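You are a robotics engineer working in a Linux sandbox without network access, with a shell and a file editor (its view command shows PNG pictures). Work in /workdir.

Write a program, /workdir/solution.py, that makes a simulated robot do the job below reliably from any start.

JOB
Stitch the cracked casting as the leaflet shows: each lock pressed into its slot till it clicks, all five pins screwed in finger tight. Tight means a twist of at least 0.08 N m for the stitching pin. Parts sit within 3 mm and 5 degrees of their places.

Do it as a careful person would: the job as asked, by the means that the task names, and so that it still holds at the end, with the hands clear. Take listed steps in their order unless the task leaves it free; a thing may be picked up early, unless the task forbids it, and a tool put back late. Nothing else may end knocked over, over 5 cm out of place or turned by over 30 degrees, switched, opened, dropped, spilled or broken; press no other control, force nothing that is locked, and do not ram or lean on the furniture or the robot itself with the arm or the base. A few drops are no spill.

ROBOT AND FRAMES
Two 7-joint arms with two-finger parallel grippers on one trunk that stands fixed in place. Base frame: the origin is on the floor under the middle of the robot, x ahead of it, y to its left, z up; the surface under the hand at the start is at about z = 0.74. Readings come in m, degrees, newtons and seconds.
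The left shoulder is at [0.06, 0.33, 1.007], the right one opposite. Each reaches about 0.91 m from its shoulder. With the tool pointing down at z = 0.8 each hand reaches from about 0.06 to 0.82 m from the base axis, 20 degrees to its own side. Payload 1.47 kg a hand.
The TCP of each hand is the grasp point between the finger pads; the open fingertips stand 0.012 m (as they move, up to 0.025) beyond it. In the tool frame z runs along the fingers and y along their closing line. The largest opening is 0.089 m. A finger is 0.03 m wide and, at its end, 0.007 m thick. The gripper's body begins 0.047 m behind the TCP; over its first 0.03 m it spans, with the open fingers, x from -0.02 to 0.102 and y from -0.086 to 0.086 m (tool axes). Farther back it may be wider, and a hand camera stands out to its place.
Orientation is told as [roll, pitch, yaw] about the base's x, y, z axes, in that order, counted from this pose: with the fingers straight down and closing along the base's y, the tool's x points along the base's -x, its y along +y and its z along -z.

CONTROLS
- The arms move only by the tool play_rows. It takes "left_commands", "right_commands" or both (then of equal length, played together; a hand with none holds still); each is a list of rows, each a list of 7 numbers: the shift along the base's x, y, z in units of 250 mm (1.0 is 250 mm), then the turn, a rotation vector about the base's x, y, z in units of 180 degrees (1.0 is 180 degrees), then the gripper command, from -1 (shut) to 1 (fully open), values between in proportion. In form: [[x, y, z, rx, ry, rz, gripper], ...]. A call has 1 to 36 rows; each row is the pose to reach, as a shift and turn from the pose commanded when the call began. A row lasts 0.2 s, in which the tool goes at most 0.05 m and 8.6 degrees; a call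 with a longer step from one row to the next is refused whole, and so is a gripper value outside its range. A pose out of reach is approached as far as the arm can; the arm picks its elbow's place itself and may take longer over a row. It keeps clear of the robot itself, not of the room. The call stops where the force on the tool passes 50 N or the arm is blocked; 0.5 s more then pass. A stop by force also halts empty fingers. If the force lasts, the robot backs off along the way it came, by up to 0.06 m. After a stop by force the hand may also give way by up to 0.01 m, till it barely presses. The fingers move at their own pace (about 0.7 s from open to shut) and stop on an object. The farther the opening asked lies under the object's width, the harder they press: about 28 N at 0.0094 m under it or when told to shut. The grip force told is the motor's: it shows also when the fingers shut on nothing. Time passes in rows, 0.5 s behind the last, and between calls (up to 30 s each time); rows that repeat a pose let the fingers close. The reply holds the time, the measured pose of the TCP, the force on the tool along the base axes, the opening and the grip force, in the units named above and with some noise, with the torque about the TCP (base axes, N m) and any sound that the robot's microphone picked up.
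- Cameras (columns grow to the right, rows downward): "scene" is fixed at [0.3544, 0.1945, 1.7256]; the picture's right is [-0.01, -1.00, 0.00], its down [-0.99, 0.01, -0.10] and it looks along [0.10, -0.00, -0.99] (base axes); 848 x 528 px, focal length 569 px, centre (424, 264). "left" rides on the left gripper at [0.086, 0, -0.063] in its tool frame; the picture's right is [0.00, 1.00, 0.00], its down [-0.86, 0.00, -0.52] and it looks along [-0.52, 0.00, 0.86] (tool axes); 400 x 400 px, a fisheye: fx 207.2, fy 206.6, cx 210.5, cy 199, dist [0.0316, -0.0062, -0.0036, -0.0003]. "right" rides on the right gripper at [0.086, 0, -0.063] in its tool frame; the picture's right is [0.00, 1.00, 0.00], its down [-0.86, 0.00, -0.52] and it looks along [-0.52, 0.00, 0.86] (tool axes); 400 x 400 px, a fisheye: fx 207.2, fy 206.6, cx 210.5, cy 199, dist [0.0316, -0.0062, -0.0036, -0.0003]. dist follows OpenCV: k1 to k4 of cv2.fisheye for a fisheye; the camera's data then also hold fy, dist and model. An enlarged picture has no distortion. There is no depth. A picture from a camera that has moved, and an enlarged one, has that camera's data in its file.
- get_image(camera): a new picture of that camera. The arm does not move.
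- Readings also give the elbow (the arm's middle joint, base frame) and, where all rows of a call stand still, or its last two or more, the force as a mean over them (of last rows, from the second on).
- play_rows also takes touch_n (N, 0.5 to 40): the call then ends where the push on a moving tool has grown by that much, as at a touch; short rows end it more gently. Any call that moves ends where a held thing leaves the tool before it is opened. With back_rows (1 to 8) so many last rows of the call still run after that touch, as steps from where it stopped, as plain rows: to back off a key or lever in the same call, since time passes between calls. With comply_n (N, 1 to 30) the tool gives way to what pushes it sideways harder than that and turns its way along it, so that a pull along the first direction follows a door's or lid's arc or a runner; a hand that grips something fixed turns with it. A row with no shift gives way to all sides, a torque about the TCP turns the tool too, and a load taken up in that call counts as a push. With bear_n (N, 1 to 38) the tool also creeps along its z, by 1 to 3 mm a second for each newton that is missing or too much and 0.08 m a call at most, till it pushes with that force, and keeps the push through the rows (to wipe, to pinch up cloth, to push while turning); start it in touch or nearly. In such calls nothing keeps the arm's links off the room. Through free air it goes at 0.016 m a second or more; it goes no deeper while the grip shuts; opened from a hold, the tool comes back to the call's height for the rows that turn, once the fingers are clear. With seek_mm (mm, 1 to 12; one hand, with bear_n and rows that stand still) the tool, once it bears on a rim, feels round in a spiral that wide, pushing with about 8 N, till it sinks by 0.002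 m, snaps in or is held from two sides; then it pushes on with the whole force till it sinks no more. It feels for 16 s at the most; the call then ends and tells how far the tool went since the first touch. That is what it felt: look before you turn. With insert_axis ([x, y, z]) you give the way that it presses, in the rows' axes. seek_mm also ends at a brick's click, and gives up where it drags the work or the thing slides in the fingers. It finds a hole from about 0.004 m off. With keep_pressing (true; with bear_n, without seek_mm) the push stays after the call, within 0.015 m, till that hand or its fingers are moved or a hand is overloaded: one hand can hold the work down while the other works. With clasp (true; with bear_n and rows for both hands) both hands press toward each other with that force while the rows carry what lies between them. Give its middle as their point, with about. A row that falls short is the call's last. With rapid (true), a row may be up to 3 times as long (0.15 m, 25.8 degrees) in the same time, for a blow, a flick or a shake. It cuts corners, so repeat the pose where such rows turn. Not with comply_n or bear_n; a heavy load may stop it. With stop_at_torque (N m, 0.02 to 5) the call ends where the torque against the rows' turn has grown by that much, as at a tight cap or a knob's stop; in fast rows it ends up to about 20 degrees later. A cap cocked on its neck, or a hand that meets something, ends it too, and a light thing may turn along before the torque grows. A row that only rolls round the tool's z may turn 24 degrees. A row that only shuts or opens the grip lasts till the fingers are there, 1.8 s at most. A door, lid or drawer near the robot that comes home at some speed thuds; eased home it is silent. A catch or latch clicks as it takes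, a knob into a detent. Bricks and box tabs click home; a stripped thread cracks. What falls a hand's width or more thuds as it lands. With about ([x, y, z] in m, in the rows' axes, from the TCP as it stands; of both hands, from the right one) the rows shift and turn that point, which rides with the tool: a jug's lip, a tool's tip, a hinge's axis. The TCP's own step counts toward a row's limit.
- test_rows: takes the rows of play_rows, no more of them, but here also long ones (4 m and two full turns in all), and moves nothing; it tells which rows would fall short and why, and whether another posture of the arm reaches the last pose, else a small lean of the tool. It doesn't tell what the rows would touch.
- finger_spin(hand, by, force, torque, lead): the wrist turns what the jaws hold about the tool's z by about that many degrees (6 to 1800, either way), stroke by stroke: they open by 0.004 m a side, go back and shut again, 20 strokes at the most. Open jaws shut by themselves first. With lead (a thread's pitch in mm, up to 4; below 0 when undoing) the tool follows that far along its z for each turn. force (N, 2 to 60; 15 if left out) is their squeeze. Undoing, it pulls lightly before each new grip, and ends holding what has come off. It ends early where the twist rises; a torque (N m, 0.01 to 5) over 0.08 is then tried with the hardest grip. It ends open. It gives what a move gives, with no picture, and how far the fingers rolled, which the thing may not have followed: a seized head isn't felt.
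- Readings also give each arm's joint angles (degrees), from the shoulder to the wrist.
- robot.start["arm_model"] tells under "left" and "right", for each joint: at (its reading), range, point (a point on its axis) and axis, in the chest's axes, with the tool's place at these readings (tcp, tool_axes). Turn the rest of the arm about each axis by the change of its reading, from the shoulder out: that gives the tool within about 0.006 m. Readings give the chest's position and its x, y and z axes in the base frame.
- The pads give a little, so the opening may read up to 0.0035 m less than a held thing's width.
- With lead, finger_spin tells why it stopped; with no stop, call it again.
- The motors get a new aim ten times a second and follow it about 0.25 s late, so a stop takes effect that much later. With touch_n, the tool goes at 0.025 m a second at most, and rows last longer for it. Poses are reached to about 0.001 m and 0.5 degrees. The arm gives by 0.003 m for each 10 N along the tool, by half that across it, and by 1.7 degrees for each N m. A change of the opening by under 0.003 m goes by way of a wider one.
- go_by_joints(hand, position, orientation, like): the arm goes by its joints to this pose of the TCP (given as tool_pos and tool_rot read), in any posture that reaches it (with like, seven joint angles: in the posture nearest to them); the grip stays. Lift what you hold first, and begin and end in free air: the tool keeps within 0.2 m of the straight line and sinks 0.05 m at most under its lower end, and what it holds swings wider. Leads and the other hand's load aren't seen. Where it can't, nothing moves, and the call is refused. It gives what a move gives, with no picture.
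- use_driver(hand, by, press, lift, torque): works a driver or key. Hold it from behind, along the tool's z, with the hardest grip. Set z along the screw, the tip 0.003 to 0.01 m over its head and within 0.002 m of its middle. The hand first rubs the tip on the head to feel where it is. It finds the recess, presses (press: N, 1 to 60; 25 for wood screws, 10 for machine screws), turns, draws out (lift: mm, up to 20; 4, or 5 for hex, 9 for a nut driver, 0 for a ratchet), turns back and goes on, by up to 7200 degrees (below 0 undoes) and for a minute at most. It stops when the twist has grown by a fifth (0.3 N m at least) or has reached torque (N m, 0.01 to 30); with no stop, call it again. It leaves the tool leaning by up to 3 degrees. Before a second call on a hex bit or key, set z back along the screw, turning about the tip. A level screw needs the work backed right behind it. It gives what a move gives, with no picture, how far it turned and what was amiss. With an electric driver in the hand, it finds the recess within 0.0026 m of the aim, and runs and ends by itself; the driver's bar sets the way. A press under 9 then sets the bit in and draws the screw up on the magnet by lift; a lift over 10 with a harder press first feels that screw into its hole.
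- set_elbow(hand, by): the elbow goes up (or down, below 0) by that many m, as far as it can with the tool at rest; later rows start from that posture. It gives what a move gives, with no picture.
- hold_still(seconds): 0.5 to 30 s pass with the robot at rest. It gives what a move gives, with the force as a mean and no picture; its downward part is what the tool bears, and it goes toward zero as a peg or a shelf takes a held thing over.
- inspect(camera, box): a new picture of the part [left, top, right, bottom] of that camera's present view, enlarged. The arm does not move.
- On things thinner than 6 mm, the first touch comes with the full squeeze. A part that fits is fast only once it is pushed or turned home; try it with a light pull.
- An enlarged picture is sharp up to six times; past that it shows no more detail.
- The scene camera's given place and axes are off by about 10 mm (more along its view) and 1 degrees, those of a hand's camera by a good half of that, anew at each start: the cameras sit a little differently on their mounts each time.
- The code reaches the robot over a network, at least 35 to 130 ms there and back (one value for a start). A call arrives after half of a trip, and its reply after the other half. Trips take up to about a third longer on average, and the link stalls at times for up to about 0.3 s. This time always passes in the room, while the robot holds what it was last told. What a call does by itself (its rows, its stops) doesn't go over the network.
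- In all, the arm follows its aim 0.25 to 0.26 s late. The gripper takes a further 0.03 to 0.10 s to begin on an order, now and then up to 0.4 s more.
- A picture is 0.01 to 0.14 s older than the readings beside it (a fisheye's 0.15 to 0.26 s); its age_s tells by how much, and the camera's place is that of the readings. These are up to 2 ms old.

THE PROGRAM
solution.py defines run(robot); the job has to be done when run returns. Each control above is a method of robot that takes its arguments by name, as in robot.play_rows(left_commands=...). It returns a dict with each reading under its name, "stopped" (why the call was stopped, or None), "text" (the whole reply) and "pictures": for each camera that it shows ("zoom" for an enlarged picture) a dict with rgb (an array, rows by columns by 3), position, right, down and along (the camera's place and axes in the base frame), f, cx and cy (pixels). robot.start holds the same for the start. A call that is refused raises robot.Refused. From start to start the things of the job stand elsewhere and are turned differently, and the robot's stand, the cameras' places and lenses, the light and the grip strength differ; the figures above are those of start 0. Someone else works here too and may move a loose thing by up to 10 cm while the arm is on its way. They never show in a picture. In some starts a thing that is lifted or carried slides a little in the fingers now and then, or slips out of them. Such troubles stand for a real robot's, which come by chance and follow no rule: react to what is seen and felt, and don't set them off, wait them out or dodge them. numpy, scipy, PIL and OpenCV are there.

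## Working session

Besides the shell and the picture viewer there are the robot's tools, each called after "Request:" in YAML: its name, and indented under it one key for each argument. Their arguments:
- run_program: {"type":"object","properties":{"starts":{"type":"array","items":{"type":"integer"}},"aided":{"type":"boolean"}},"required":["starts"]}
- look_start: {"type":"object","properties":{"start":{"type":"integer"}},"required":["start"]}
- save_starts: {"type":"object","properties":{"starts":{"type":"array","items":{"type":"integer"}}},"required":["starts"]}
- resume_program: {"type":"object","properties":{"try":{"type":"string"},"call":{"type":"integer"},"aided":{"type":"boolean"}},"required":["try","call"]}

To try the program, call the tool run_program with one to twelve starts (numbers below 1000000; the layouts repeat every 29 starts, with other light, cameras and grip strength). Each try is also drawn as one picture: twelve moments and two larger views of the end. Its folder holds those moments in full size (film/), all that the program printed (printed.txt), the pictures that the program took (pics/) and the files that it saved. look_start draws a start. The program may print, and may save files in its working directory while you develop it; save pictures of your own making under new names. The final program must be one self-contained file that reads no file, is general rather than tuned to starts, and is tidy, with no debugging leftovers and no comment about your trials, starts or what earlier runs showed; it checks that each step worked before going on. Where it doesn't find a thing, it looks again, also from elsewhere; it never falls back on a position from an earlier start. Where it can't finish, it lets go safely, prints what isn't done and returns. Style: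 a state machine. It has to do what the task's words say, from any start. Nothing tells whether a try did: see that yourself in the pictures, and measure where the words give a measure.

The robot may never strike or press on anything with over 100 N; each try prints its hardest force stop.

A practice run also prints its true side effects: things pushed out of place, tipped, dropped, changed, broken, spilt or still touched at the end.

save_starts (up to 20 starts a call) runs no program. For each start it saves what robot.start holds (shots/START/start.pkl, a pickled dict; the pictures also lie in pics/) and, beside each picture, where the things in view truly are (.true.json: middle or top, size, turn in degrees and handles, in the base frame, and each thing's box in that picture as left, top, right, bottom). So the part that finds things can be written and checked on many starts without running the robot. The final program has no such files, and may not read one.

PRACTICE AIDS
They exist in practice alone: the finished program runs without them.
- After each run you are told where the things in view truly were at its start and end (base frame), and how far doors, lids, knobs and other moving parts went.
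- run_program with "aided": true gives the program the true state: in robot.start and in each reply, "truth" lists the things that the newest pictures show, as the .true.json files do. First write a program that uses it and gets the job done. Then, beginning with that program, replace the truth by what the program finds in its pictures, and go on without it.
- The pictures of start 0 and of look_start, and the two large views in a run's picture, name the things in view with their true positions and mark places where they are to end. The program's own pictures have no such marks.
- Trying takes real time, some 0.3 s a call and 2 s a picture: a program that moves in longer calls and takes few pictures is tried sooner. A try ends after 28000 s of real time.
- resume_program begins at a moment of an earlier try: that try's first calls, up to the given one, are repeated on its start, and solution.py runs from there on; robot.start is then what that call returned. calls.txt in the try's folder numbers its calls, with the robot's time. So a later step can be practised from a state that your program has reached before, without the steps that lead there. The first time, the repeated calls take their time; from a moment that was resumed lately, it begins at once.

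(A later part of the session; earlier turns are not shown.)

```bash
cd /workdir; python3 -c "
import json,pickle,numpy as np
for s in range(29):
    d={}
    for c in ['scene','left','right']:
        for t in json.load(open(f'/workdir/shots/{s}/pics/000_{c}.true.json'))['things']:
            d[(t['name'],tuple(t['centre']))]=t
    st=pickle.load(open(f'shots/{s}/start.pkl','rb'))
    T=list(d.values())
    cs=[t for t in T if 'casting' in t['name']]; rk=[t for t in T if 'pin rack' in t['name']]
    L=np.array([t['centre'][:2] for t in T if 'stitching lock' in t['name']]); P=np.array([t['centre'][:2] for t in T if 'stitching pin' in t['name']])
    print(s,'cast',[(t['centre'],t['yaw']) for t in cs],'rack',[(t['centre'][:2],t['yaw']) for t in rk],'L',len(L),L.min(0),L.max(0),'P',len(P),P.min(0),P.max(0), set(t['tilt'] for t in T if 'stitch' in t['name']),set(t['centre'][2] for t in T if 'stitching pin' in t['name']))
    p=st['pictures']
    print('     ',st['left_tool_pos'],st['right_tool_pos'],st['left_tool_rot']+st['right_tool_rot'] == [0]*6,st['chest position'][2],p['scene']['position'],p['scene']['f'], p['left']['f'],p['right']['f'])
"
```

```text
0 cast [([0.582, 0.17, 0.753], -90.0)] rack [([0.592, -0.065], -90.0)] L 6 [0.416 0.22 ] [0.621 0.454] P 5 [ 0.411 -0.104] [0.677 0.169] {0} {0.759}
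      [0.4524, 0.4566, 1.0923] [0.4627, 0.0016, 1.0295] True 1.007 [0.3544 0.1945 1.7256] 569.1 207.2 207.2
1 cast [([0.632, 0.22, 0.753], -90.0)] rack [([0.642, -0.015], -90.0)] L 6 [0.475 0.318] [0.764 0.564] P 5 [ 0.51  -0.059] [0.765 0.245] {0} {0.759}
      [0.3276, 0.3834, 1.0095] [0.3905, 0.0311, 1.0837] True 1.0069 [0.3007 0.434  1.7382] 688.2 207.2 207.2
2 cast [([0.582, 0.22, 0.753], -90.0)] rack [([0.513, 0.014], -102.0)] L 6 [0.469 0.206] [0.791 0.55 ] P 5 [ 0.393 -0.105] [0.783 0.284] {0} {0.759}
      [0.4235, 0.4791, 1.069] [0.4627, -0.0018, 0.9878] True 1.007 [0.1697 0.0331 1.7748] 547.4 207.2 207.2
3 cast [([0.632, 0.07, 0.753], -90.0)] rack [([0.642, -0.165], -90.0)] L 6 [0.445 0.029] [0.726 0.39 ] P 5 [ 0.442 -0.244] [0.792 0.128] {0} {0.759}
      [0.4463, 0.1227, 1.0141] [0.4361, -0.1549, 1.0019] True 1.007 [0.1825 0.1241 2.1253] 725.3 207.2 207.2
4 cast [([0.532, 0.12, 0.753], -90.0)] rack [([0.542, -0.115], -90.0)] L 6 [0.373 0.128] [0.717 0.423] P 5 [ 0.364 -0.156] [0.653 0.22 ] {0} {0.759}
      [0.3874, 0.253, 1.0574] [0.4612, -0.0378, 1.0119] True 1.0071 [0.1046 0.2784 2.0958] 725.3 207.2 207.2
5 cast [] rack [] L 6 [0.475 0.249] [0.71  0.387] P 5 [ 0.474 -0.245] [ 0.812 -0.107] {0} {0.759}
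      [0.4012, 0.2311, 1.0698] [0.4827, -0.6267, 1.0418] True 1.007 [ 0.2809 -0.1653  1.9131] 705.2 207.2 207.2
6 cast [([0.582, 0.12, 0.753], -90.0)] rack [([0.592, -0.115], -90.0)] L 6 [0.427 0.061] [0.672 0.464] P 5 [ 0.393 -0.206] [ 0.771 -0.062] {0} {0.759}
      [0.4286, 0.1746, 1.0145] [0.4517, -0.1015, 1.0295] False 1.0071 [0.3118 0.8416 1.4491] 607.3 207.2 207.2
7 cast [([0.532, 0.17, 0.753], -90.0)] rack [([0.542, -0.065], -90.0)] L 6 [0.396 0.263] [0.581 0.482] P 5 [ 0.414 -0.157] [ 0.714 -0.061] {0} {0.759}
      [0.4258, 0.3221, 1.0324] [0.4495, -0.1104, 1.0241] True 1.0069 [0.1108 0.5252 2.0217] 707.3 207.2 207.2
8 cast [([0.582, 0.17, 0.753], -90.0)] rack [([0.592, -0.065], -90.0)] L 6 [0.416 0.139] [0.638 0.495] P 5 [ 0.382 -0.149] [0.683 0.145] {0} {0.759}
      [0.4571, 0.4341, 1.0817] [0.4623, -0.0218, 1.0573] True 1.007 [ 0.0462 -0.0586  2.0496] 725.3 207.2 207.2
9 cast [] rack [([0.691, -0.119], -92.0)] L 6 [0.497 0.227] [0.859 0.482] P 5 [ 0.528 -0.098] [0.806 0.133] {0} {0.759, 0.76}
      [0.4765, 0.3875, 1.0775] [0.39, -0.0357, 1.0689] False 1.007 [0.4137 0.177  1.7496] 576.7 207.2 207.2
10 cast [([0.582, 0.12, 0.753], -90.0)] rack [([0.592, -0.115], -90.0)] L 6 [0.425 0.115] [0.734 0.444] P 5 [ 0.413 -0.187] [0.748 0.104] {0} {0.759}
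      [0.4451, 0.333, 1.0617] [0.4952, -0.0745, 1.0919] False 1.007 [0.116  0.0468 1.7517] 560.6 207.2 207.2
11 cast [([0.632, 0.12, 0.753], -90.0)] rack [([0.642, -0.115], -90.0)] L 6 [0.472 0.296] [0.84  0.475] P 5 [ 0.45  -0.163] [0.749 0.214] {0} {0.759}
      [0.4786, 0.3445, 1.0359] [0.4507, -0.1042, 1.0496] True 1.0069 [0.1958 0.0189 1.7751] 528.1 207.2 207.2
12 cast [([0.532, 0.12, 0.753], -90.0)] rack [([0.542, -0.115], -90.0)] L 6 [0.343 0.225] [0.694 0.427] P 5 [ 0.383 -0.196] [0.662 0.122] {0} {0.759}
      [0.3841, 0.2579, 1.0753] [0.4482, -0.1153, 1.0102] False 1.0069 [0.1628 0.8329 1.4019] 630.0 207.2 207.2
13 cast [([0.532, 0.17, 0.753], -90.0)] rack [([0.542, -0.065], -90.0)] L 6 [0.351 0.051] [0.637 0.477] P 5 [ 0.349 -0.126] [0.412 0.192] {0} {0.759}
      [0.4685, 0.4159, 1.0917] [0.4617, -0.0322, 0.995] True 1.0071 [ 0.2863 -0.0118  1.7008] 599.8 207.2 207.2
14 cast [] rack [] L 6 [0.48 0.14] [0.762 0.434] P 5 [ 0.45  -0.254] [ 0.826 -0.15 ] {0} {0.759}
      [0.4048, 0.2247, 1.0507] [0.3814, -0.5689, 1.0601] False 1.0068 [ 0.333  -0.3613  1.8582] 576.0 207.2 207.2
15 cast [([0.582, 0.17, 0.753], -90.0)] rack [([0.592, -0.065], -90.0)] L 6 [0.426 0.126] [0.784 0.478] P 5 [ 0.405 -0.027] [0.692 0.152] {0} {0.759}
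      [0.372, 0.2751, 1.0706] [0.4604, -0.0474, 1.0336] True 1.0069 [0.295  0.3091 1.756 ] 620.0 207.2 207.2
16 cast [([0.582, 0.17, 0.753], -90.0)] rack [([0.592, -0.065], -90.0)] L 6 [0.405 0.123] [0.771 0.515] P 5 [ 0.394 -0.12 ] [0.728 0.08 ] {0} {0.759}
      [0.4105, 0.3801, 1.0677] [0.4616, -0.034, 1.0017] True 1.007 [0.0041 1.0552 1.694 ] 725.3 207.2 207.2
17 cast [([0.582, 0.22, 0.753], -90.0)] rack [([0.592, -0.015], -90.0)] L 6 [0.393 0.323] [0.746 0.551] P 5 [ 0.494 -0.096] [0.709 0.115] {0} {0.759}
      [0.4617, 0.4444, 0.9854] [0.4628, 0.0049, 1.0547] True 1.0069 [0.2383 0.4901 1.7651] 551.5 207.2 207.2
18 cast [([0.582, 0.17, 0.753], -90.0)] rack [([0.592, -0.065], -90.0)] L 6 [0.45  0.288] [0.675 0.494] P 5 [0.388 0.007] [0.713 0.143] {0} {0.759}
      [0.4167, 0.5015, 1.0426] [0.4628, -0.0029, 1.0779] False 1.007 [0.2789 0.1882 1.7451] 535.6 207.2 207.2
19 cast [([0.532, 0.22, 0.753], -90.0)] rack [([0.542, -0.015], -90.0)] L 6 [0.416 0.329] [0.755 0.566] P 5 [ 0.391 -0.081] [0.718 0.267] {0} {0.759}
      [0.381, 0.5152, 1.0665] [0.4615, 0.0342, 1.0265] True 1.0071 [0.1071 0.2919 1.7663] 713.5 207.2 207.2
20 cast [([0.582, 0.12, 0.753], -90.0)] rack [([0.605, -0.109], -90.0)] L 6 [0.465 0.192] [0.763 0.404] P 5 [ 0.448 -0.178] [0.793 0.216] {0} {0.759}
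      [0.3699, 0.279, 1.0781] [0.5209, -0.1012, 0.9869] False 1.0069 [ 0.0801 -0.0786  2.0679] 725.3 207.2 207.2
21 cast [([0.632, 0.12, 0.753], -90.0)] rack [([0.642, -0.115], -90.0)] L 6 [0.5   0.096] [0.706 0.461] P 5 [ 0.441 -0.176] [0.767 0.16 ] {0} {0.759}
      [0.3577, 0.2934, 1.0926] [0.4572, -0.0714, 0.9994] False 1.0069 [ 0.0745 -0.1451  2.0734] 725.3 207.2 207.2
22 cast [([0.532, 0.12, 0.753], -90.0)] rack [([0.542, -0.115], -90.0)] L 6 [0.352 0.078] [0.72  0.384] P 5 [ 0.394 -0.181] [0.65  0.104] {0} {0.759}
      [0.4642, 0.2656, 1.0341] [0.4488, -0.113, 1.0081] False 1.0069 [0.2411 0.7623 1.4628] 725.3 207.2 207.2
23 cast [([0.532, 0.22, 0.753], -90.0)] rack [([0.542, -0.015], -90.0)] L 6 [0.394 0.281] [0.629 0.55 ] P 5 [ 0.369 -0.09 ] [0.722 0.17 ] {0} {0.759}
      [0.3884, 0.3031, 1.0507] [0.5048, -0.0003, 1.0488] True 1.0069 [-0.3577  1.4239  1.7262] 725.3 207.2 207.2
24 cast [([0.582, 0.12, 0.753], -90.0)] rack [([0.592, -0.115], -90.0)] L 6 [0.438 0.077] [0.753 0.49 ] P 5 [ 0.425 -0.092] [0.703 0.173] {0} {0.759}
      [0.37, 0.4069, 1.0925] [0.4609, -0.0409, 1.0112] True 1.0071 [0.1981 0.1851 1.7188] 725.3 207.2 207.2
25 cast [([0.582, 0.17, 0.753], -90.0)] rack [([0.592, -0.065], -90.0)] L 6 [0.438 0.178] [0.709 0.516] P 5 [ 0.427 -0.161] [0.706 0.131] {0} {0.759}
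      [0.4158, 0.3019, 1.0183] [0.4478, -0.1175, 1.0005] True 1.0071 [ 0.293  -0.0304  1.7673] 661.8 207.2 207.2
26 cast [] rack [] L 6 [0.46  0.002] [0.774 0.39 ] P 5 [ 0.45  -0.244] [0.779 0.019] {0} {0.759}
      [0.5196, 0.3733, 1.0083] [0.4008, -0.5406, 1.0588] True 1.007 [ 0.0758 -0.2426  2.1814] 725.3 207.2 207.2
27 cast [([0.532, 0.12, 0.753], -90.0)] rack [([0.503, -0.11], -110.0)] L 6 [0.372 0.143] [0.682 0.41 ] P 5 [ 0.373 -0.114] [0.659 0.13 ] {0, 31} {0.759, 0.758}
      [0.4345, 0.2475, 1.0494] [0.4388, -0.1471, 1.05] True 1.007 [0.2576 0.8005 1.4398] 722.9 207.2 207.2
28 cast [([0.632, 0.07, 0.753], -90.0)] rack [([0.642, -0.165], -90.0)] L 6 [0.452 0.025] [0.719 0.39 ] P 5 [ 0.439 -0.245] [0.742 0.071] {0} {0.759}
      [0.4384, 0.2518, 1.088] [0.3794, -0.0975, 1.0739] True 1.007 [ 0.3667 -0.2361  1.7292] 616.9 207.2 207.2
```

```bash
cd /workdir; for s in 5 9 27; do python3 -c "
import json
for t in json.load(open('shots/$s/pics/000_scene.true.json'))['things']: print(t)
"; echo; done
python3 -c "
import pickle
for s in range(29):
    st=pickle.load(open(f'shots/{s}/start.pkl','rb'))
    print(s,st['left_tool_rot'],st['right_tool_rot'],st['left_joint angles'],st['right_joint angles'])
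"
```

```text
{'name': 'medium stitching lock', 'centre': [0.475, 0.387, 0.748], 'size': [0.01, 0.054, 0.016], 'yaw': -48.0, 'tilt': 0, 'foot_top_z': [0.74, 0.756]}
{'name': 'long stitching lock', 'centre': [0.71, 0.315, 0.748], 'size': [0.01, 0.076, 0.016], 'yaw': 152.0, 'tilt': 0, 'foot_top_z': [0.74, 0.756], 'box': [430, 80, 443, 121]}
{'name': 'long stitching lock', 'centre': [0.623, 0.272, 0.748], 'size': [0.01, 0.076, 0.016], 'yaw': -81.0, 'tilt': 0, 'foot_top_z': [0.74, 0.756], 'box': [399, 128, 429, 161]}
{'name': 'medium stitching lock', 'centre': [0.569, 0.311, 0.748], 'size': [0.01, 0.054, 0.016], 'yaw': -105.0, 'tilt': 0, 'foot_top_z': [0.74, 0.756], 'box': [363, 138, 391, 155]}
{'name': 'short stitching lock', 'centre': [0.6, 0.374, 0.748], 'size': [0.01, 0.032, 0.016], 'yaw': -22.0, 'tilt': 0, 'foot_top_z': [0.74, 0.756], 'box': [365, 103, 374, 122]}
{'name': 'short stitching lock', 'centre': [0.475, 0.249, 0.748], 'size': [0.01, 0.032, 0.016], 'yaw': 178.0, 'tilt': 0, 'foot_top_z': [0.74, 0.756], 'box': [350, 194, 364, 212]}
{'name': 'stitching pin', 'centre': [0.759, -0.176, 0.759], 'size': [0.013, 0.015, 0.039], 'yaw': -2.0, 'tilt': 0, 'foot_top_z': [0.74, 0.779], 'box': [640, 278, 653, 289]}
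{'name': 'stitching pin', 'centre': [0.812, -0.245, 0.759], 'size': [0.013, 0.015, 0.039], 'yaw': 156.0, 'tilt': 0, 'foot_top_z': [0.74, 0.779], 'box': [690, 289, 705, 301]}
{'name': 'stitching pin', 'centre': [0.53, -0.174, 0.759], 'size': [0.013, 0.015, 0.039], 'yaw': 2.0, 'tilt': 0, 'foot_top_z': [0.74, 0.779], 'box': [538, 364, 549, 374]}
{'name': 'stitching pin', 'centre': [0.474, -0.107, 0.759], 'size': [0.013, 0.015, 0.039], 'yaw': -74.0, 'tilt': 0, 'foot_top_z': [0.74, 0.779], 'box': [486, 354, 495, 364]}
{'name': 'stitching pin', 'centre': [0.763, -0.143, 0.759], 'size': [0.013, 0.015, 0.039], 'yaw': 144.0, 'tilt': 0, 'foot_top_z': [0.74, 0.779], 'box': [628, 261, 640, 273]}
{'name': 'brush head gearbox', 'centre': [0.55, -0.685, 0.81], 'size': [0.16, 0.13, 0.139], 'yaw': -90.0, 'tilt': 0, 'foot_top_z': [0.74, 0.879]}
{'name': 'steel wire wheel', 'centre': [0.477, -0.535, 0.747], 'size': [0.057, 0.058, 0.014], 'yaw': -73.0, 'tilt': 0, 'foot_top_z': [0.74, 0.754]}
{'name': 'red nylon wheel', 'centre': [0.582, -0.535, 0.747], 'size': [0.057, 0.058, 0.014], 'yaw': -5.0, 'tilt': 0, 'foot_top_z': [0.74, 0.754], 'box': [703, 511, 742, 528]}
{'name': 'red nylon wheel', 'centre': [0.477, -0.441, 0.747], 'size': [0.057, 0.058, 0.014], 'yaw': -22.0, 'tilt': 0, 'foot_top_z': [0.74, 0.754], 'box': [612, 507, 650, 528]}
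{'name': 'spacer collar', 'centre': [0.512, -0.82, 0.747], 'size': [0.024, 0.024, 0.014], 'yaw': -21.0, 'tilt': 0, 'foot_top_z': [0.74, 0.754]}

{'name': 'medium stitching lock', 'centre': [0.497, 0.227, 0.748], 'size': [0.01, 0.054, 0.016], 'yaw': 150.0, 'tilt': 0, 'foot_top_z': [0.74, 0.756], 'box': [396, 283, 423, 303]}
{'name': 'long stitching lock', 'centre': [0.789, 0.406, 0.748], 'size': [0.01, 0.076, 0.016], 'yaw': 173.0, 'tilt': 0, 'foot_top_z': [0.74, 0.756], 'box': [302, 119, 344, 133]}
{'name': 'long stitching lock', 'centre': [0.642, 0.402, 0.748], 'size': [0.01, 0.076, 0.016], 'yaw': 94.0, 'tilt': 0, 'foot_top_z': [0.74, 0.756], 'box': [314, 184, 322, 227]}
{'name': 'medium stitching lock', 'centre': [0.859, 0.379, 0.748], 'size': [0.01, 0.054, 0.016], 'yaw': -97.0, 'tilt': 0, 'foot_top_z': [0.74, 0.756], 'box': [336, 75, 347, 106]}
{'name': 'short stitching lock', 'centre': [0.726, 0.371, 0.748], 'size': [0.01, 0.032, 0.016], 'yaw': 146.0, 'tilt': 0, 'foot_top_z': [0.74, 0.756], 'box': [331, 153, 347, 168]}
{'name': 'short stitching lock', 'centre': [0.591, 0.482, 0.748], 'size': [0.01, 0.032, 0.016], 'yaw': -101.0, 'tilt': 0, 'foot_top_z': [0.74, 0.756], 'box': [265, 221, 276, 240]}
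{'name': 'stitching pin', 'centre': [0.562, 0.071, 0.759], 'size': [0.013, 0.015, 0.039], 'yaw': 120.0, 'tilt': 0, 'foot_top_z': [0.74, 0.779], 'box': [498, 256, 508, 265]}
{'name': 'stitching pin', 'centre': [0.806, 0.094, 0.759], 'size': [0.013, 0.015, 0.039], 'yaw': 153.0, 'tilt': 0, 'foot_top_z': [0.74, 0.779], 'box': [493, 118, 501, 131]}
{'name': 'stitching pin', 'centre': [0.583, 0.133, 0.759], 'size': [0.013, 0.015, 0.039], 'yaw': -141.0, 'tilt': 0, 'foot_top_z': [0.74, 0.779], 'box': [463, 241, 472, 251]}
{'name': 'stitching pin', 'centre': [0.6, -0.098, 0.76], 'size': [0.013, 0.015, 0.039], 'yaw': -57.0, 'tilt': 0, 'foot_top_z': [0.74, 0.779], 'box': [595, 240, 608, 250]}
{'name': 'stitching pin', 'centre': [0.528, 0.114, 0.759], 'size': [0.013, 0.015, 0.039], 'yaw': 165.0, 'tilt': 0, 'foot_top_z': [0.74, 0.779], 'box': [472, 273, 481, 282]}
{'name': 'brass wire wheel', 'centre': [0.527, -0.297, 0.747], 'size': [0.057, 0.058, 0.014], 'yaw': -56.0, 'tilt': 0, 'foot_top_z': [0.74, 0.754], 'box': [695, 279, 731, 313]}
{'name': 'pin rack', 'centre': [0.691, -0.119, 0.749], 'size': [0.08, 0.168, 0.018], 'yaw': -92.0, 'tilt': 0, 'foot_top_z': [0.74, 0.758], 'box': [586, 148, 640, 246]}

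{'name': 'medium stitching lock', 'centre': [0.372, 0.19, 0.748], 'size': [0.01, 0.054, 0.016], 'yaw': -82.0, 'tilt': 0, 'foot_top_z': [0.74, 0.756], 'box': [434, 326, 477, 343]}
{'name': 'long stitching lock', 'centre': [0.612, 0.41, 0.748], 'size': [0.01, 0.076, 0.016], 'yaw': -163.0, 'tilt': 0, 'foot_top_z': [0.74, 0.756], 'box': [186, 405, 210, 472]}
{'name': 'long stitching lock', 'centre': [0.638, 0.223, 0.748], 'size': [0.01, 0.076, 0.016], 'yaw': -171.0, 'tilt': 0, 'foot_top_z': [0.74, 0.756], 'box': [237, 289, 261, 340]}
{'name': 'medium stitching lock', 'centre': [0.682, 0.388, 0.748], 'size': [0.01, 0.054, 0.016], 'yaw': -97.0, 'tilt': 0, 'foot_top_z': [0.74, 0.756], 'box': [130, 395, 174, 421]}
{'name': 'short stitching lock', 'centre': [0.651, 0.143, 0.748], 'size': [0.01, 0.032, 0.016], 'yaw': -179.0, 'tilt': 0, 'foot_top_z': [0.74, 0.756], 'box': [258, 260, 273, 283]}
{'name': 'short stitching lock', 'centre': [0.47, 0.347, 0.748], 'size': [0.01, 0.032, 0.016], 'yaw': 172.0, 'tilt': 0, 'foot_top_z': [0.74, 0.756], 'box': [330, 403, 349, 433]}
{'name': 'stitching pin', 'centre': [0.373, -0.033, 0.759], 'size': [0.013, 0.015, 0.039], 'yaw': 7.0, 'tilt': 0, 'foot_top_z': [0.74, 0.779], 'box': [484, 206, 494, 231]}
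{'name': 'stitching pin', 'centre': [0.423, 0.13, 0.759], 'size': [0.013, 0.015, 0.039], 'yaw': 69.0, 'tilt': 0, 'foot_top_z': [0.74, 0.779], 'box': [423, 275, 433, 301]}
{'name': 'stitching pin', 'centre': [0.516, -0.068, 0.758], 'size': [0.013, 0.015, 0.039], 'yaw': 115.0, 'tilt': 31, 'foot_top_z': [0.737, 0.78], 'box': [394, 178, 411, 203]}
{'name': 'stitching pin', 'centre': [0.659, -0.114, 0.759], 'size': [0.013, 0.015, 0.039], 'yaw': -32.0, 'tilt': 0, 'foot_top_z': [0.74, 0.779], 'box': [319, 148, 328, 171]}
{'name': 'stitching pin', 'centre': [0.659, -0.006, 0.759], 'size': [0.013, 0.015, 0.039], 'yaw': -160.0, 'tilt': 0, 'foot_top_z': [0.74, 0.779], 'box': [294, 186, 304, 211]}
{'name': 'pin rack', 'centre': [0.503, -0.11, 0.749], 'size': [0.08, 0.168, 0.018], 'yaw': -110.0, 'tilt': 0, 'foot_top_z': [0.74, 0.758], 'box': [384, 149, 474, 217]}
{'name': 'cracked casting', 'centre': [0.532, 0.12, 0.753], 'size': [0.26, 0.144, 0.026], 'yaw': -90.0, 'tilt': 0, 'foot_top_z': [0.74, 0.766], 'box': [273, 203, 423, 357]}
{'name': 'brass wire wheel', 'centre': [0.482, -0.297, 0.747], 'size': [0.057, 0.058, 0.014], 'yaw': -39.0, 'tilt': 0, 'foot_top_z': [0.74, 0.754], 'box': [439, 113, 472, 135]}
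{'name': 'brass wire wheel', 'centre': [0.377, -0.297, 0.747], 'size': [0.057, 0.058, 0.014], 'yaw': -56.0, 'tilt': 0, 'foot_top_z': [0.74, 0.754], 'box': [498, 121, 531, 143]}
{'name': 'steel wire wheel', 'centre': [0.482, -0.391, 0.747], 'size': [0.057, 0.058, 0.014], 'yaw': -90.0, 'tilt': 0, 'foot_top_z': [0.74, 0.754], 'box': [451, 88, 480, 107]}

0 [0.0, 0.0, 0.0] [0.0, 0.0, 0.0] [-54.7, -15.3, 31.4, 109.6, 8.0, 83.5, 155.0] [29.3, 8.6, 11.1, 96.5, -1.7, 75.1, -139.3]
1 [0.0, 0.0, 0.0] [0.0, 0.0, 0.0] [-58.4, -51.9, 33.3, 143.4, 25.8, 84.1, 140.8] [42.6, 2.2, 5.0, 95.2, -0.2, 82.6, -132.3]
2 [0.0, 0.0, 0.0] [0.0, 0.0, 0.0] [-67.8, -22.0, 37.4, 116.9, 13.3, 81.1, 145.5] [31.7, 8.8, 8.0, 102.9, -1.3, 68.4, -139.9]
3 [0.0, 0.0, 0.0] [0.0, 0.0, 0.0] [40.7, -7.6, -11.8, 117.3, -1.6, 70.2, -150.4] [83.3, -20.1, -51.8, 123.1, -16.6, 70.4, -141.0]
4 [0.0, 0.0, 0.0] [0.0, 0.0, 0.0] [75.1, -43.4, -43.0, 126.6, -28.0, 88.2, -138.1] [23.9, 3.8, 12.6, 105.2, -0.9, 71.1, -143.3]
5 [0.0, 0.0, 0.0] [0.0, 0.0, 0.0] [36.2, -25.2, -15.9, 123.3, -6.8, 81.1, -157.1] [-6.9, 8.3, -30.6, 95.9, 4.3, 77.0, 141.8]
6 [0.1, -0.2, 0.1] [0.0, 0.0, 0.0] [73.9, -21.9, -44.2, 124.2, -16.0, 72.4, -143.2] [30.4, -4.9, -0.1, 112.1, 0.0, 72.8, -149.7]
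7 [0.0, 0.0, 0.0] [0.0, 0.0, 0.0] [-52.0, -31.8, 42.4, 126.9, 21.3, 78.5, 161.4] [29.9, -6.1, -0.5, 114.2, -0.1, 71.8, -150.6]
8 [0.0, 0.0, 0.0] [0.0, 0.0, 0.0] [-61.3, -17.9, 39.3, 111.7, 11.3, 82.4, 155.1] [24.9, 5.5, 13.3, 95.6, -1.3, 79.0, -141.6]
9 [0.0, 0.0, 0.0] [0.0, 0.0, 0.1] [-83.2, -28.2, 59.4, 109.7, 24.0, 85.9, 151.2] [38.0, -7.3, 3.5, 108.2, 0.4, 79.1, -138.7]
10 [-0.1, -0.1, 0.0] [0.0, 0.0, 0.0] [-56.0, -27.7, 44.0, 119.2, 19.1, 81.9, 161.8] [9.8, 5.9, 22.2, 89.9, -2.2, 84.7, -148.0]
11 [0.0, 0.0, 0.0] [0.0, 0.0, 0.0] [-59.4, -19.3, 49.8, 117.5, 15.1, 75.7, 165.0] [30.0, -5.4, 0.0, 109.4, 0.0, 76.1, -150.0]
12 [0.0, -0.1, 0.0] [0.0, 0.0, 0.0] [81.8, -48.3, -44.3, 123.6, -31.7, 94.3, -133.8] [36.1, -6.4, -6.8, 116.8, -0.8, 69.6, -150.4]
13 [0.0, 0.0, 0.0] [0.0, 0.0, 0.0] [-80.3, -23.9, 54.9, 108.1, 19.4, 86.4, 151.0] [20.7, 5.0, 16.5, 106.6, -1.5, 68.7, -142.3]
14 [0.0, -0.1, 0.0] [0.0, 0.0, 0.0] [82.6, -40.0, -47.8, 124.1, -28.6, 85.9, -135.3] [-47.2, -15.5, 9.2, 117.5, 2.5, 77.9, 141.1]
15 [0.0, 0.0, 0.0] [0.0, 0.0, 0.0] [79.6, -52.2, -42.9, 126.3, -32.8, 96.0, -133.9] [30.2, 2.1, 5.1, 103.5, -0.2, 74.4, -144.7]
16 [0.0, 0.0, 0.0] [0.0, 0.0, 0.0] [-38.9, -27.1, 24.1, 123.6, 10.8, 81.5, 161.2] [27.7, 4.4, 9.0, 106.0, -0.7, 69.6, -143.1]
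17 [0.0, 0.0, 0.0] [0.0, 0.0, 0.0] [-71.4, -17.3, 50.5, 124.8, 14.4, 67.0, 152.1] [30.6, 9.0, 10.1, 91.8, -1.6, 79.4, -139.1]
18 [0.0, -0.2, 0.0] [0.0, 0.0, 0.0] [-71.5, -21.7, 38.7, 120.8, 13.9, 76.7, 141.9] [28.5, 8.3, 11.7, 88.8, -1.7, 83.0, -139.6]
19 [0.0, 0.0, 0.0] [0.0, 0.0, 0.0] [-59.3, -23.4, 23.7, 121.3, 9.3, 80.4, 141.1] [34.9, 12.7, 8.3, 91.5, -1.9, 75.9, -136.6]
20 [0.0, 0.0, 0.1] [0.0, 0.0, 0.0] [66.2, -44.6, -37.1, 126.4, -25.0, 91.7, -142.9] [3.5, 8.5, 24.4, 104.1, -3.8, 68.1, -150.9]
21 [0.0, 0.0, 0.1] [0.0, 0.0, 0.0] [57.3, -43.8, -31.9, 125.9, -21.5, 93.0, -148.0] [29.1, -0.3, 3.9, 111.9, 0.0, 68.4, -147.0]
22 [0.0, 0.0, 0.1] [0.0, 0.0, 0.0] [73.3, -25.3, -53.7, 119.1, -20.7, 77.3, -152.9] [32.3, -6.0, -3.1, 116.8, -0.3, 69.2, -150.6]
23 [0.0, 0.0, 0.0] [0.0, 0.0, 0.0] [45.0, -35.2, -30.2, 129.9, -17.0, 81.9, -158.0] [22.5, 15.7, 16.9, 84.4, -4.6, 80.6, -140.5]
24 [0.0, 0.0, 0.0] [0.0, 0.0, 0.0] [-41.0, -32.9, 19.2, 124.3, 10.3, 87.2, 154.8] [27.4, 3.3, 8.6, 105.8, -0.5, 71.0, -143.9]
25 [0.0, 0.0, 0.0] [0.0, 0.0, 0.0] [28.3, -25.2, -20.0, 131.3, -8.8, 72.8, -167.3] [36.7, -6.4, -7.6, 118.4, -0.9, 68.0, -150.5]
26 [0.0, 0.0, 0.0] [0.0, 0.0, 0.0] [89.9, -36.5, -77.0, 111.0, -36.0, 80.6, -157.2] [-49.0, -15.9, 14.9, 117.6, 4.1, 77.8, 144.5]
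27 [0.0, 0.0, 0.0] [0.0, 0.0, 0.0] [69.2, -28.8, -45.3, 121.3, -20.3, 80.4, -148.8] [83.3, -18.9, -49.6, 115.0, -14.6, 77.9, -141.6]
28 [0.0, 0.0, 0.0] [0.0, 0.0, 0.0] [63.2, -25.0, -40.5, 114.6, -16.0, 85.2, -153.2] [50.3, -16.7, -12.1, 116.1, -3.5, 80.3, -140.7]
```

View /workdir/v/all4.png

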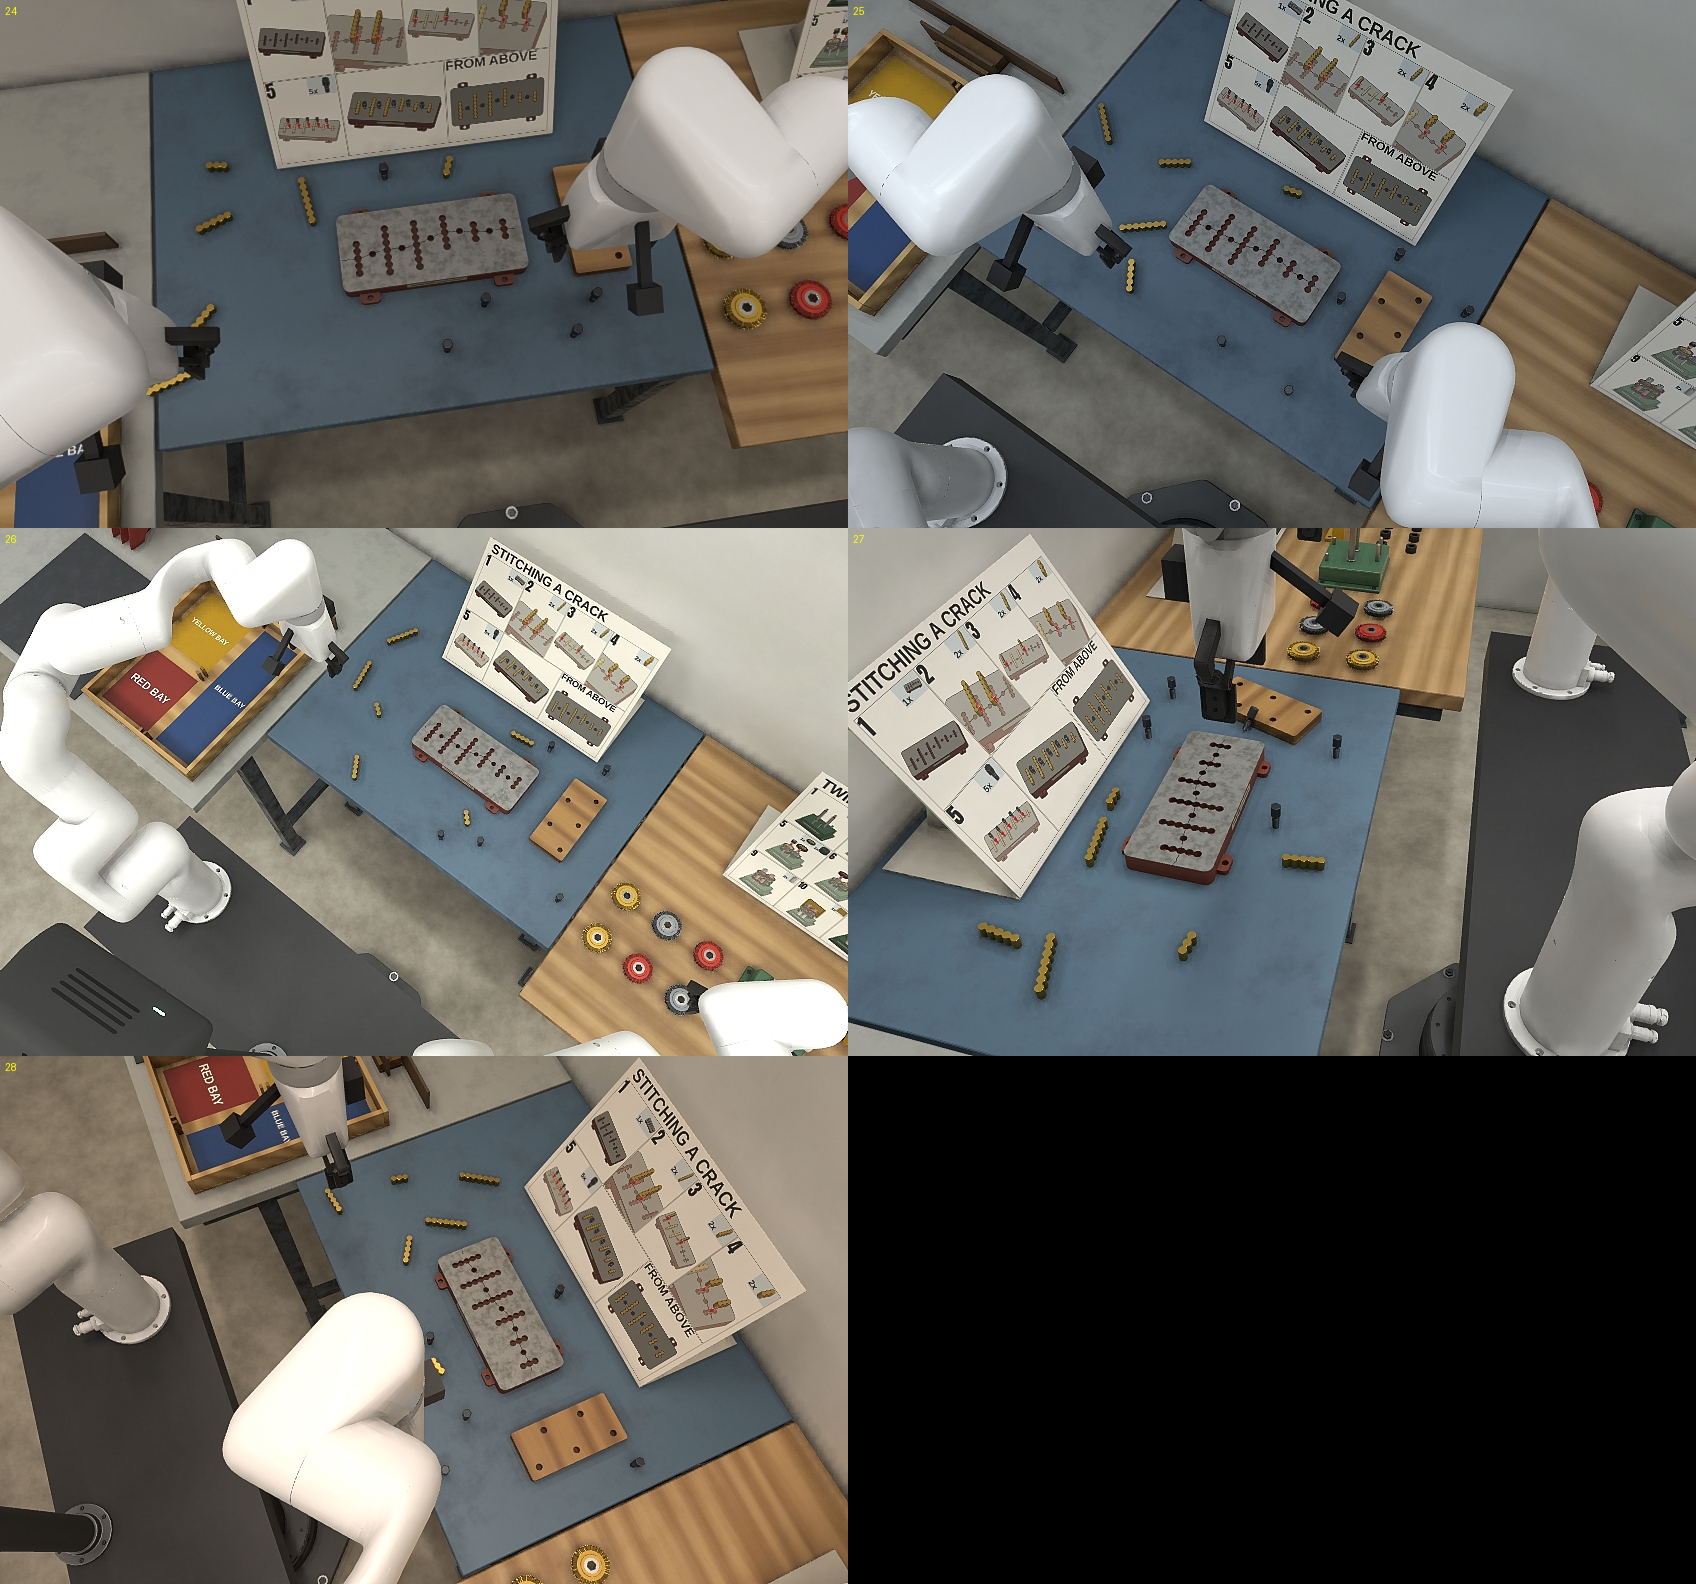

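```bash
cd /workdir; cat > solution.py <<'EOF'
import numpy as np
from PIL import Image
def run(robot):
    for name,box in [('leaf',[160,40,420,250]),('l1',[160,90,300,200]),('l2',[280,60,420,170]),('l3',[200,160,340,260]),('l4',[290,120,420,220])]:
        r=robot.inspect(camera='scene',box=box)
        p=r['pictures']['zoom']
        print(name,{k:(v.shape if k=='rgb' else v) for k,v in p.items()})
        print(r['text'])
        Image.fromarray(p['rgb']).save(name+'.png')
    r=robot.inspect(camera='left',box=[100,100,300,300])
    print({k:(v.shape if k=='rgb' else v) for k,v in r['pictures']['zoom'].items()})
    r=robot.get_image(camera='left')
    print(r.keys(), r['text'])
EOF
```

```text
(no output)
```

Request:
run_program:
  starts: [3]
  aided: true

```text
start 3: the program ran to its end; ended at 3 s after 7 calls; force stops 0; side effects: none; picture: runs/003_start3/film.png
truly, at the start (base frame, m): medium stitching lock middle [0.525, 0.029, 0.748], turned 170.0 degrees; long stitching lock middle [0.726, 0.305, 0.748], turned -47.0 degrees; long stitching lock middle [0.466, 0.095, 0.748], turned 139.0 degrees; medium stitching lock middle [0.475, 0.275, 0.748], turned 74.0 degrees; short stitching lock middle [0.631, 0.354, 0.748], turned -1.0 degrees; short stitching lock middle [0.445, 0.39, 0.748], turned 11.0 degrees; stitching pin middle [0.792, -0.221, 0.759], turned -50.0 degrees; stitching pin middle [0.514, -0.026, 0.759], turned -59.0 degrees; stitching pin middle [0.442, -0.244, 0.759], turned 45.0 degrees; stitching pin middle [0.735, 0.128, 0.759], turned -129.0 degrees; stitching pin middle [0.554, -0.24, 0.759], turned 51.0 degrees; brass wire wheel middle [0.477, -0.347, 0.747], turned -56.0 degrees; cracked casting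 middle [0.632, 0.07, 0.753], turned -90.0 degrees; pin rack middle [0.642, -0.165, 0.749], turned -90.0 degrees; brass wire wheel middle [0.582, -0.347, 0.747], turned -39.0 degrees; red nylon wheel middle [0.477, -0.441, 0.747], turned -22.0 degrees
truly, at the end (base frame, m): medium stitching lock middle [0.525, 0.029, 0.748], turned 170.0 degrees; long stitching lock middle [0.726, 0.305, 0.748], turned -47.0 degrees; long stitching lock middle [0.466, 0.095, 0.748], turned 139.0 degrees; medium stitching lock middle [0.475, 0.275, 0.748], turned 74.0 degrees; short stitching lock middle [0.631, 0.354, 0.748], turned -1.0 degrees; short stitching lock middle [0.445, 0.39, 0.748], turned 11.0 degrees; stitching pin middle [0.792, -0.221, 0.759], turned -50.0 degrees; stitching pin middle [0.514, -0.026, 0.759], turned -59.0 degrees; stitching pin middle [0.442, -0.244, 0.759], turned 45.0 degrees; stitching pin middle [0.735, 0.128, 0.759], turned -129.0 degrees; stitching pin middle [0.554, -0.24, 0.759], turned 51.0 degrees; brass wire wheel middle [0.477, -0.347, 0.747], turned -56.0 degrees; cracked casting middle [0.632, 0.07, 0.753], turned -90.0 degrees; pin rack middle [0.642, -0.165, 0.749], turned -90.0 degrees; brass wire wheel middle [0.582, -0.347, 0.747], turned -39.0 degrees; red nylon wheel middle [0.477, -0.441, 0.747], turned -22.0 degrees
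leaf {'position': array([0.1825, 0.1241, 2.1253]), 'right': array([-0.408, -0.913,  0.   ]), 'down': array([-0.8705,  0.389 , -0.3014]), 'along': array([ 0.2752, -0.123 , -0.9535]), 'f': 1823.7, 'cx': 760.9, 'cy': 563.2, 'age_s': 0.098, 'rgb': (528, 848, 3)}
2.51 times; it has an f, cx and cy of its own
l1 {'position': array([0.1825, 0.1241, 2.1253]), 'right': array([-0.408, -0.913,  0.   ]), 'down': array([-0.8705,  0.389 , -0.3014]), 'along': array([ 0.2752, -0.123 , -0.9535]), 'f': 3481.6, 'cx': 1355.2, 'cy': 835.2, 'age_s': 0.116, 'rgb': (528, 848, 3)}
4.80 times; it has an f, cx and cy of its own
l2 {'position': array([0.1825, 0.1241, 2.1253]), 'right': array([-0.408, -0.913,  0.   ]), 'down': array([-0.8705,  0.389 , -0.3014]), 'along': array([ 0.2752, -0.123 , -0.9535]), 'f': 3481.6, 'cx': 779.2, 'cy': 979.2, 'age_s': 0.1, 'rgb': (528, 848, 3)}
4.80 times; it has an f, cx and cy of its own
l3 {'position': array([0.1825, 0.1241, 2.1253]), 'right': array([-0.408, -0.913,  0.   ]), 'down': array([-0.8705,  0.389 , -0.3014]), 'along': array([ 0.2752, -0.123 , -0.9535]), 'f': 3829.8, 'cx': 1237.1, 'cy': 549.1, 'age_s': 0.094, 'rgb': (528, 848, 3)}
5.28 times; it has an f, cx and cy of its own
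l4 {'position': array([0.1825, 0.1241, 2.1253]), 'right': array([-0.408, -0.913,  0.   ]), 'down': array([-0.8705,  0.389 , -0.3014]), 'along': array([ 0.2752, -0.123 , -0.9535]), 'f': 3829.8, 'cx': 788.3, 'cy': 760.3, 'age_s': 0.115, 'rgb': (528, 848, 3)}
5.28 times; it has an f, cx and cy of its own
{'position': array([0.3604, 0.1231, 1.0773]), 'right': array([2.0e-04, 1.0e+00, 2.3e-03]), 'down': array([ 0.8555, -0.0014,  0.5178]), 'along': array([ 0.5178,  0.0019, -0.8555]), 'f': 346.0, 'cx': 224.1, 'cy': 197.4, 'age_s': 0.218, 'rgb': (400, 400, 3)}
dict_keys(['stopped', 'text', 'taken', 'truth', 'pictures']) taken
```

```bash
cd /workdir; ls -R runs/003_start3 | head -40; cat runs/003_start3/calls.txt; python3 -c "
from PIL import Image
W=Image.new('RGB',(848*2,528*2))
for j,n in enumerate(['l1','l2','l3','l4']):
    W.paste(Image.open(f'runs/003_start3/{n}.png'),((j%2)*848,(j//2)*528))
W.save('v/leaf.png')"
```

```text
runs/003_start3:
calls.txt
film
film.png
l1.png
l2.png
l3.png
l4.png
leaf.png
pics
printed.txt
solution.py

runs/003_start3/film:
00_0s.png
01_0s.png
02_0s.png
03_0s.png
04_0s.png
05_0s.png
06_3s.png
07_3s.png
08_3s.png
09_3s.png
10_3s.png
11_3s.png

runs/003_start3/pics:
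000_left.json
000_left.png
000_right.json
000_right.png
000_scene.json
000_scene.png
001_zoom.json
001_zoom.png
002_zoom.json
002_zoom.png
003_zoom.json
003_zoom.png
1 0.1 s inspect
2 0.5 s inspect
3 1.0 s inspect
4 1.6 s inspect
5 2.1 s inspect
6 2.5 s inspect
7 2.6 s get_image
```

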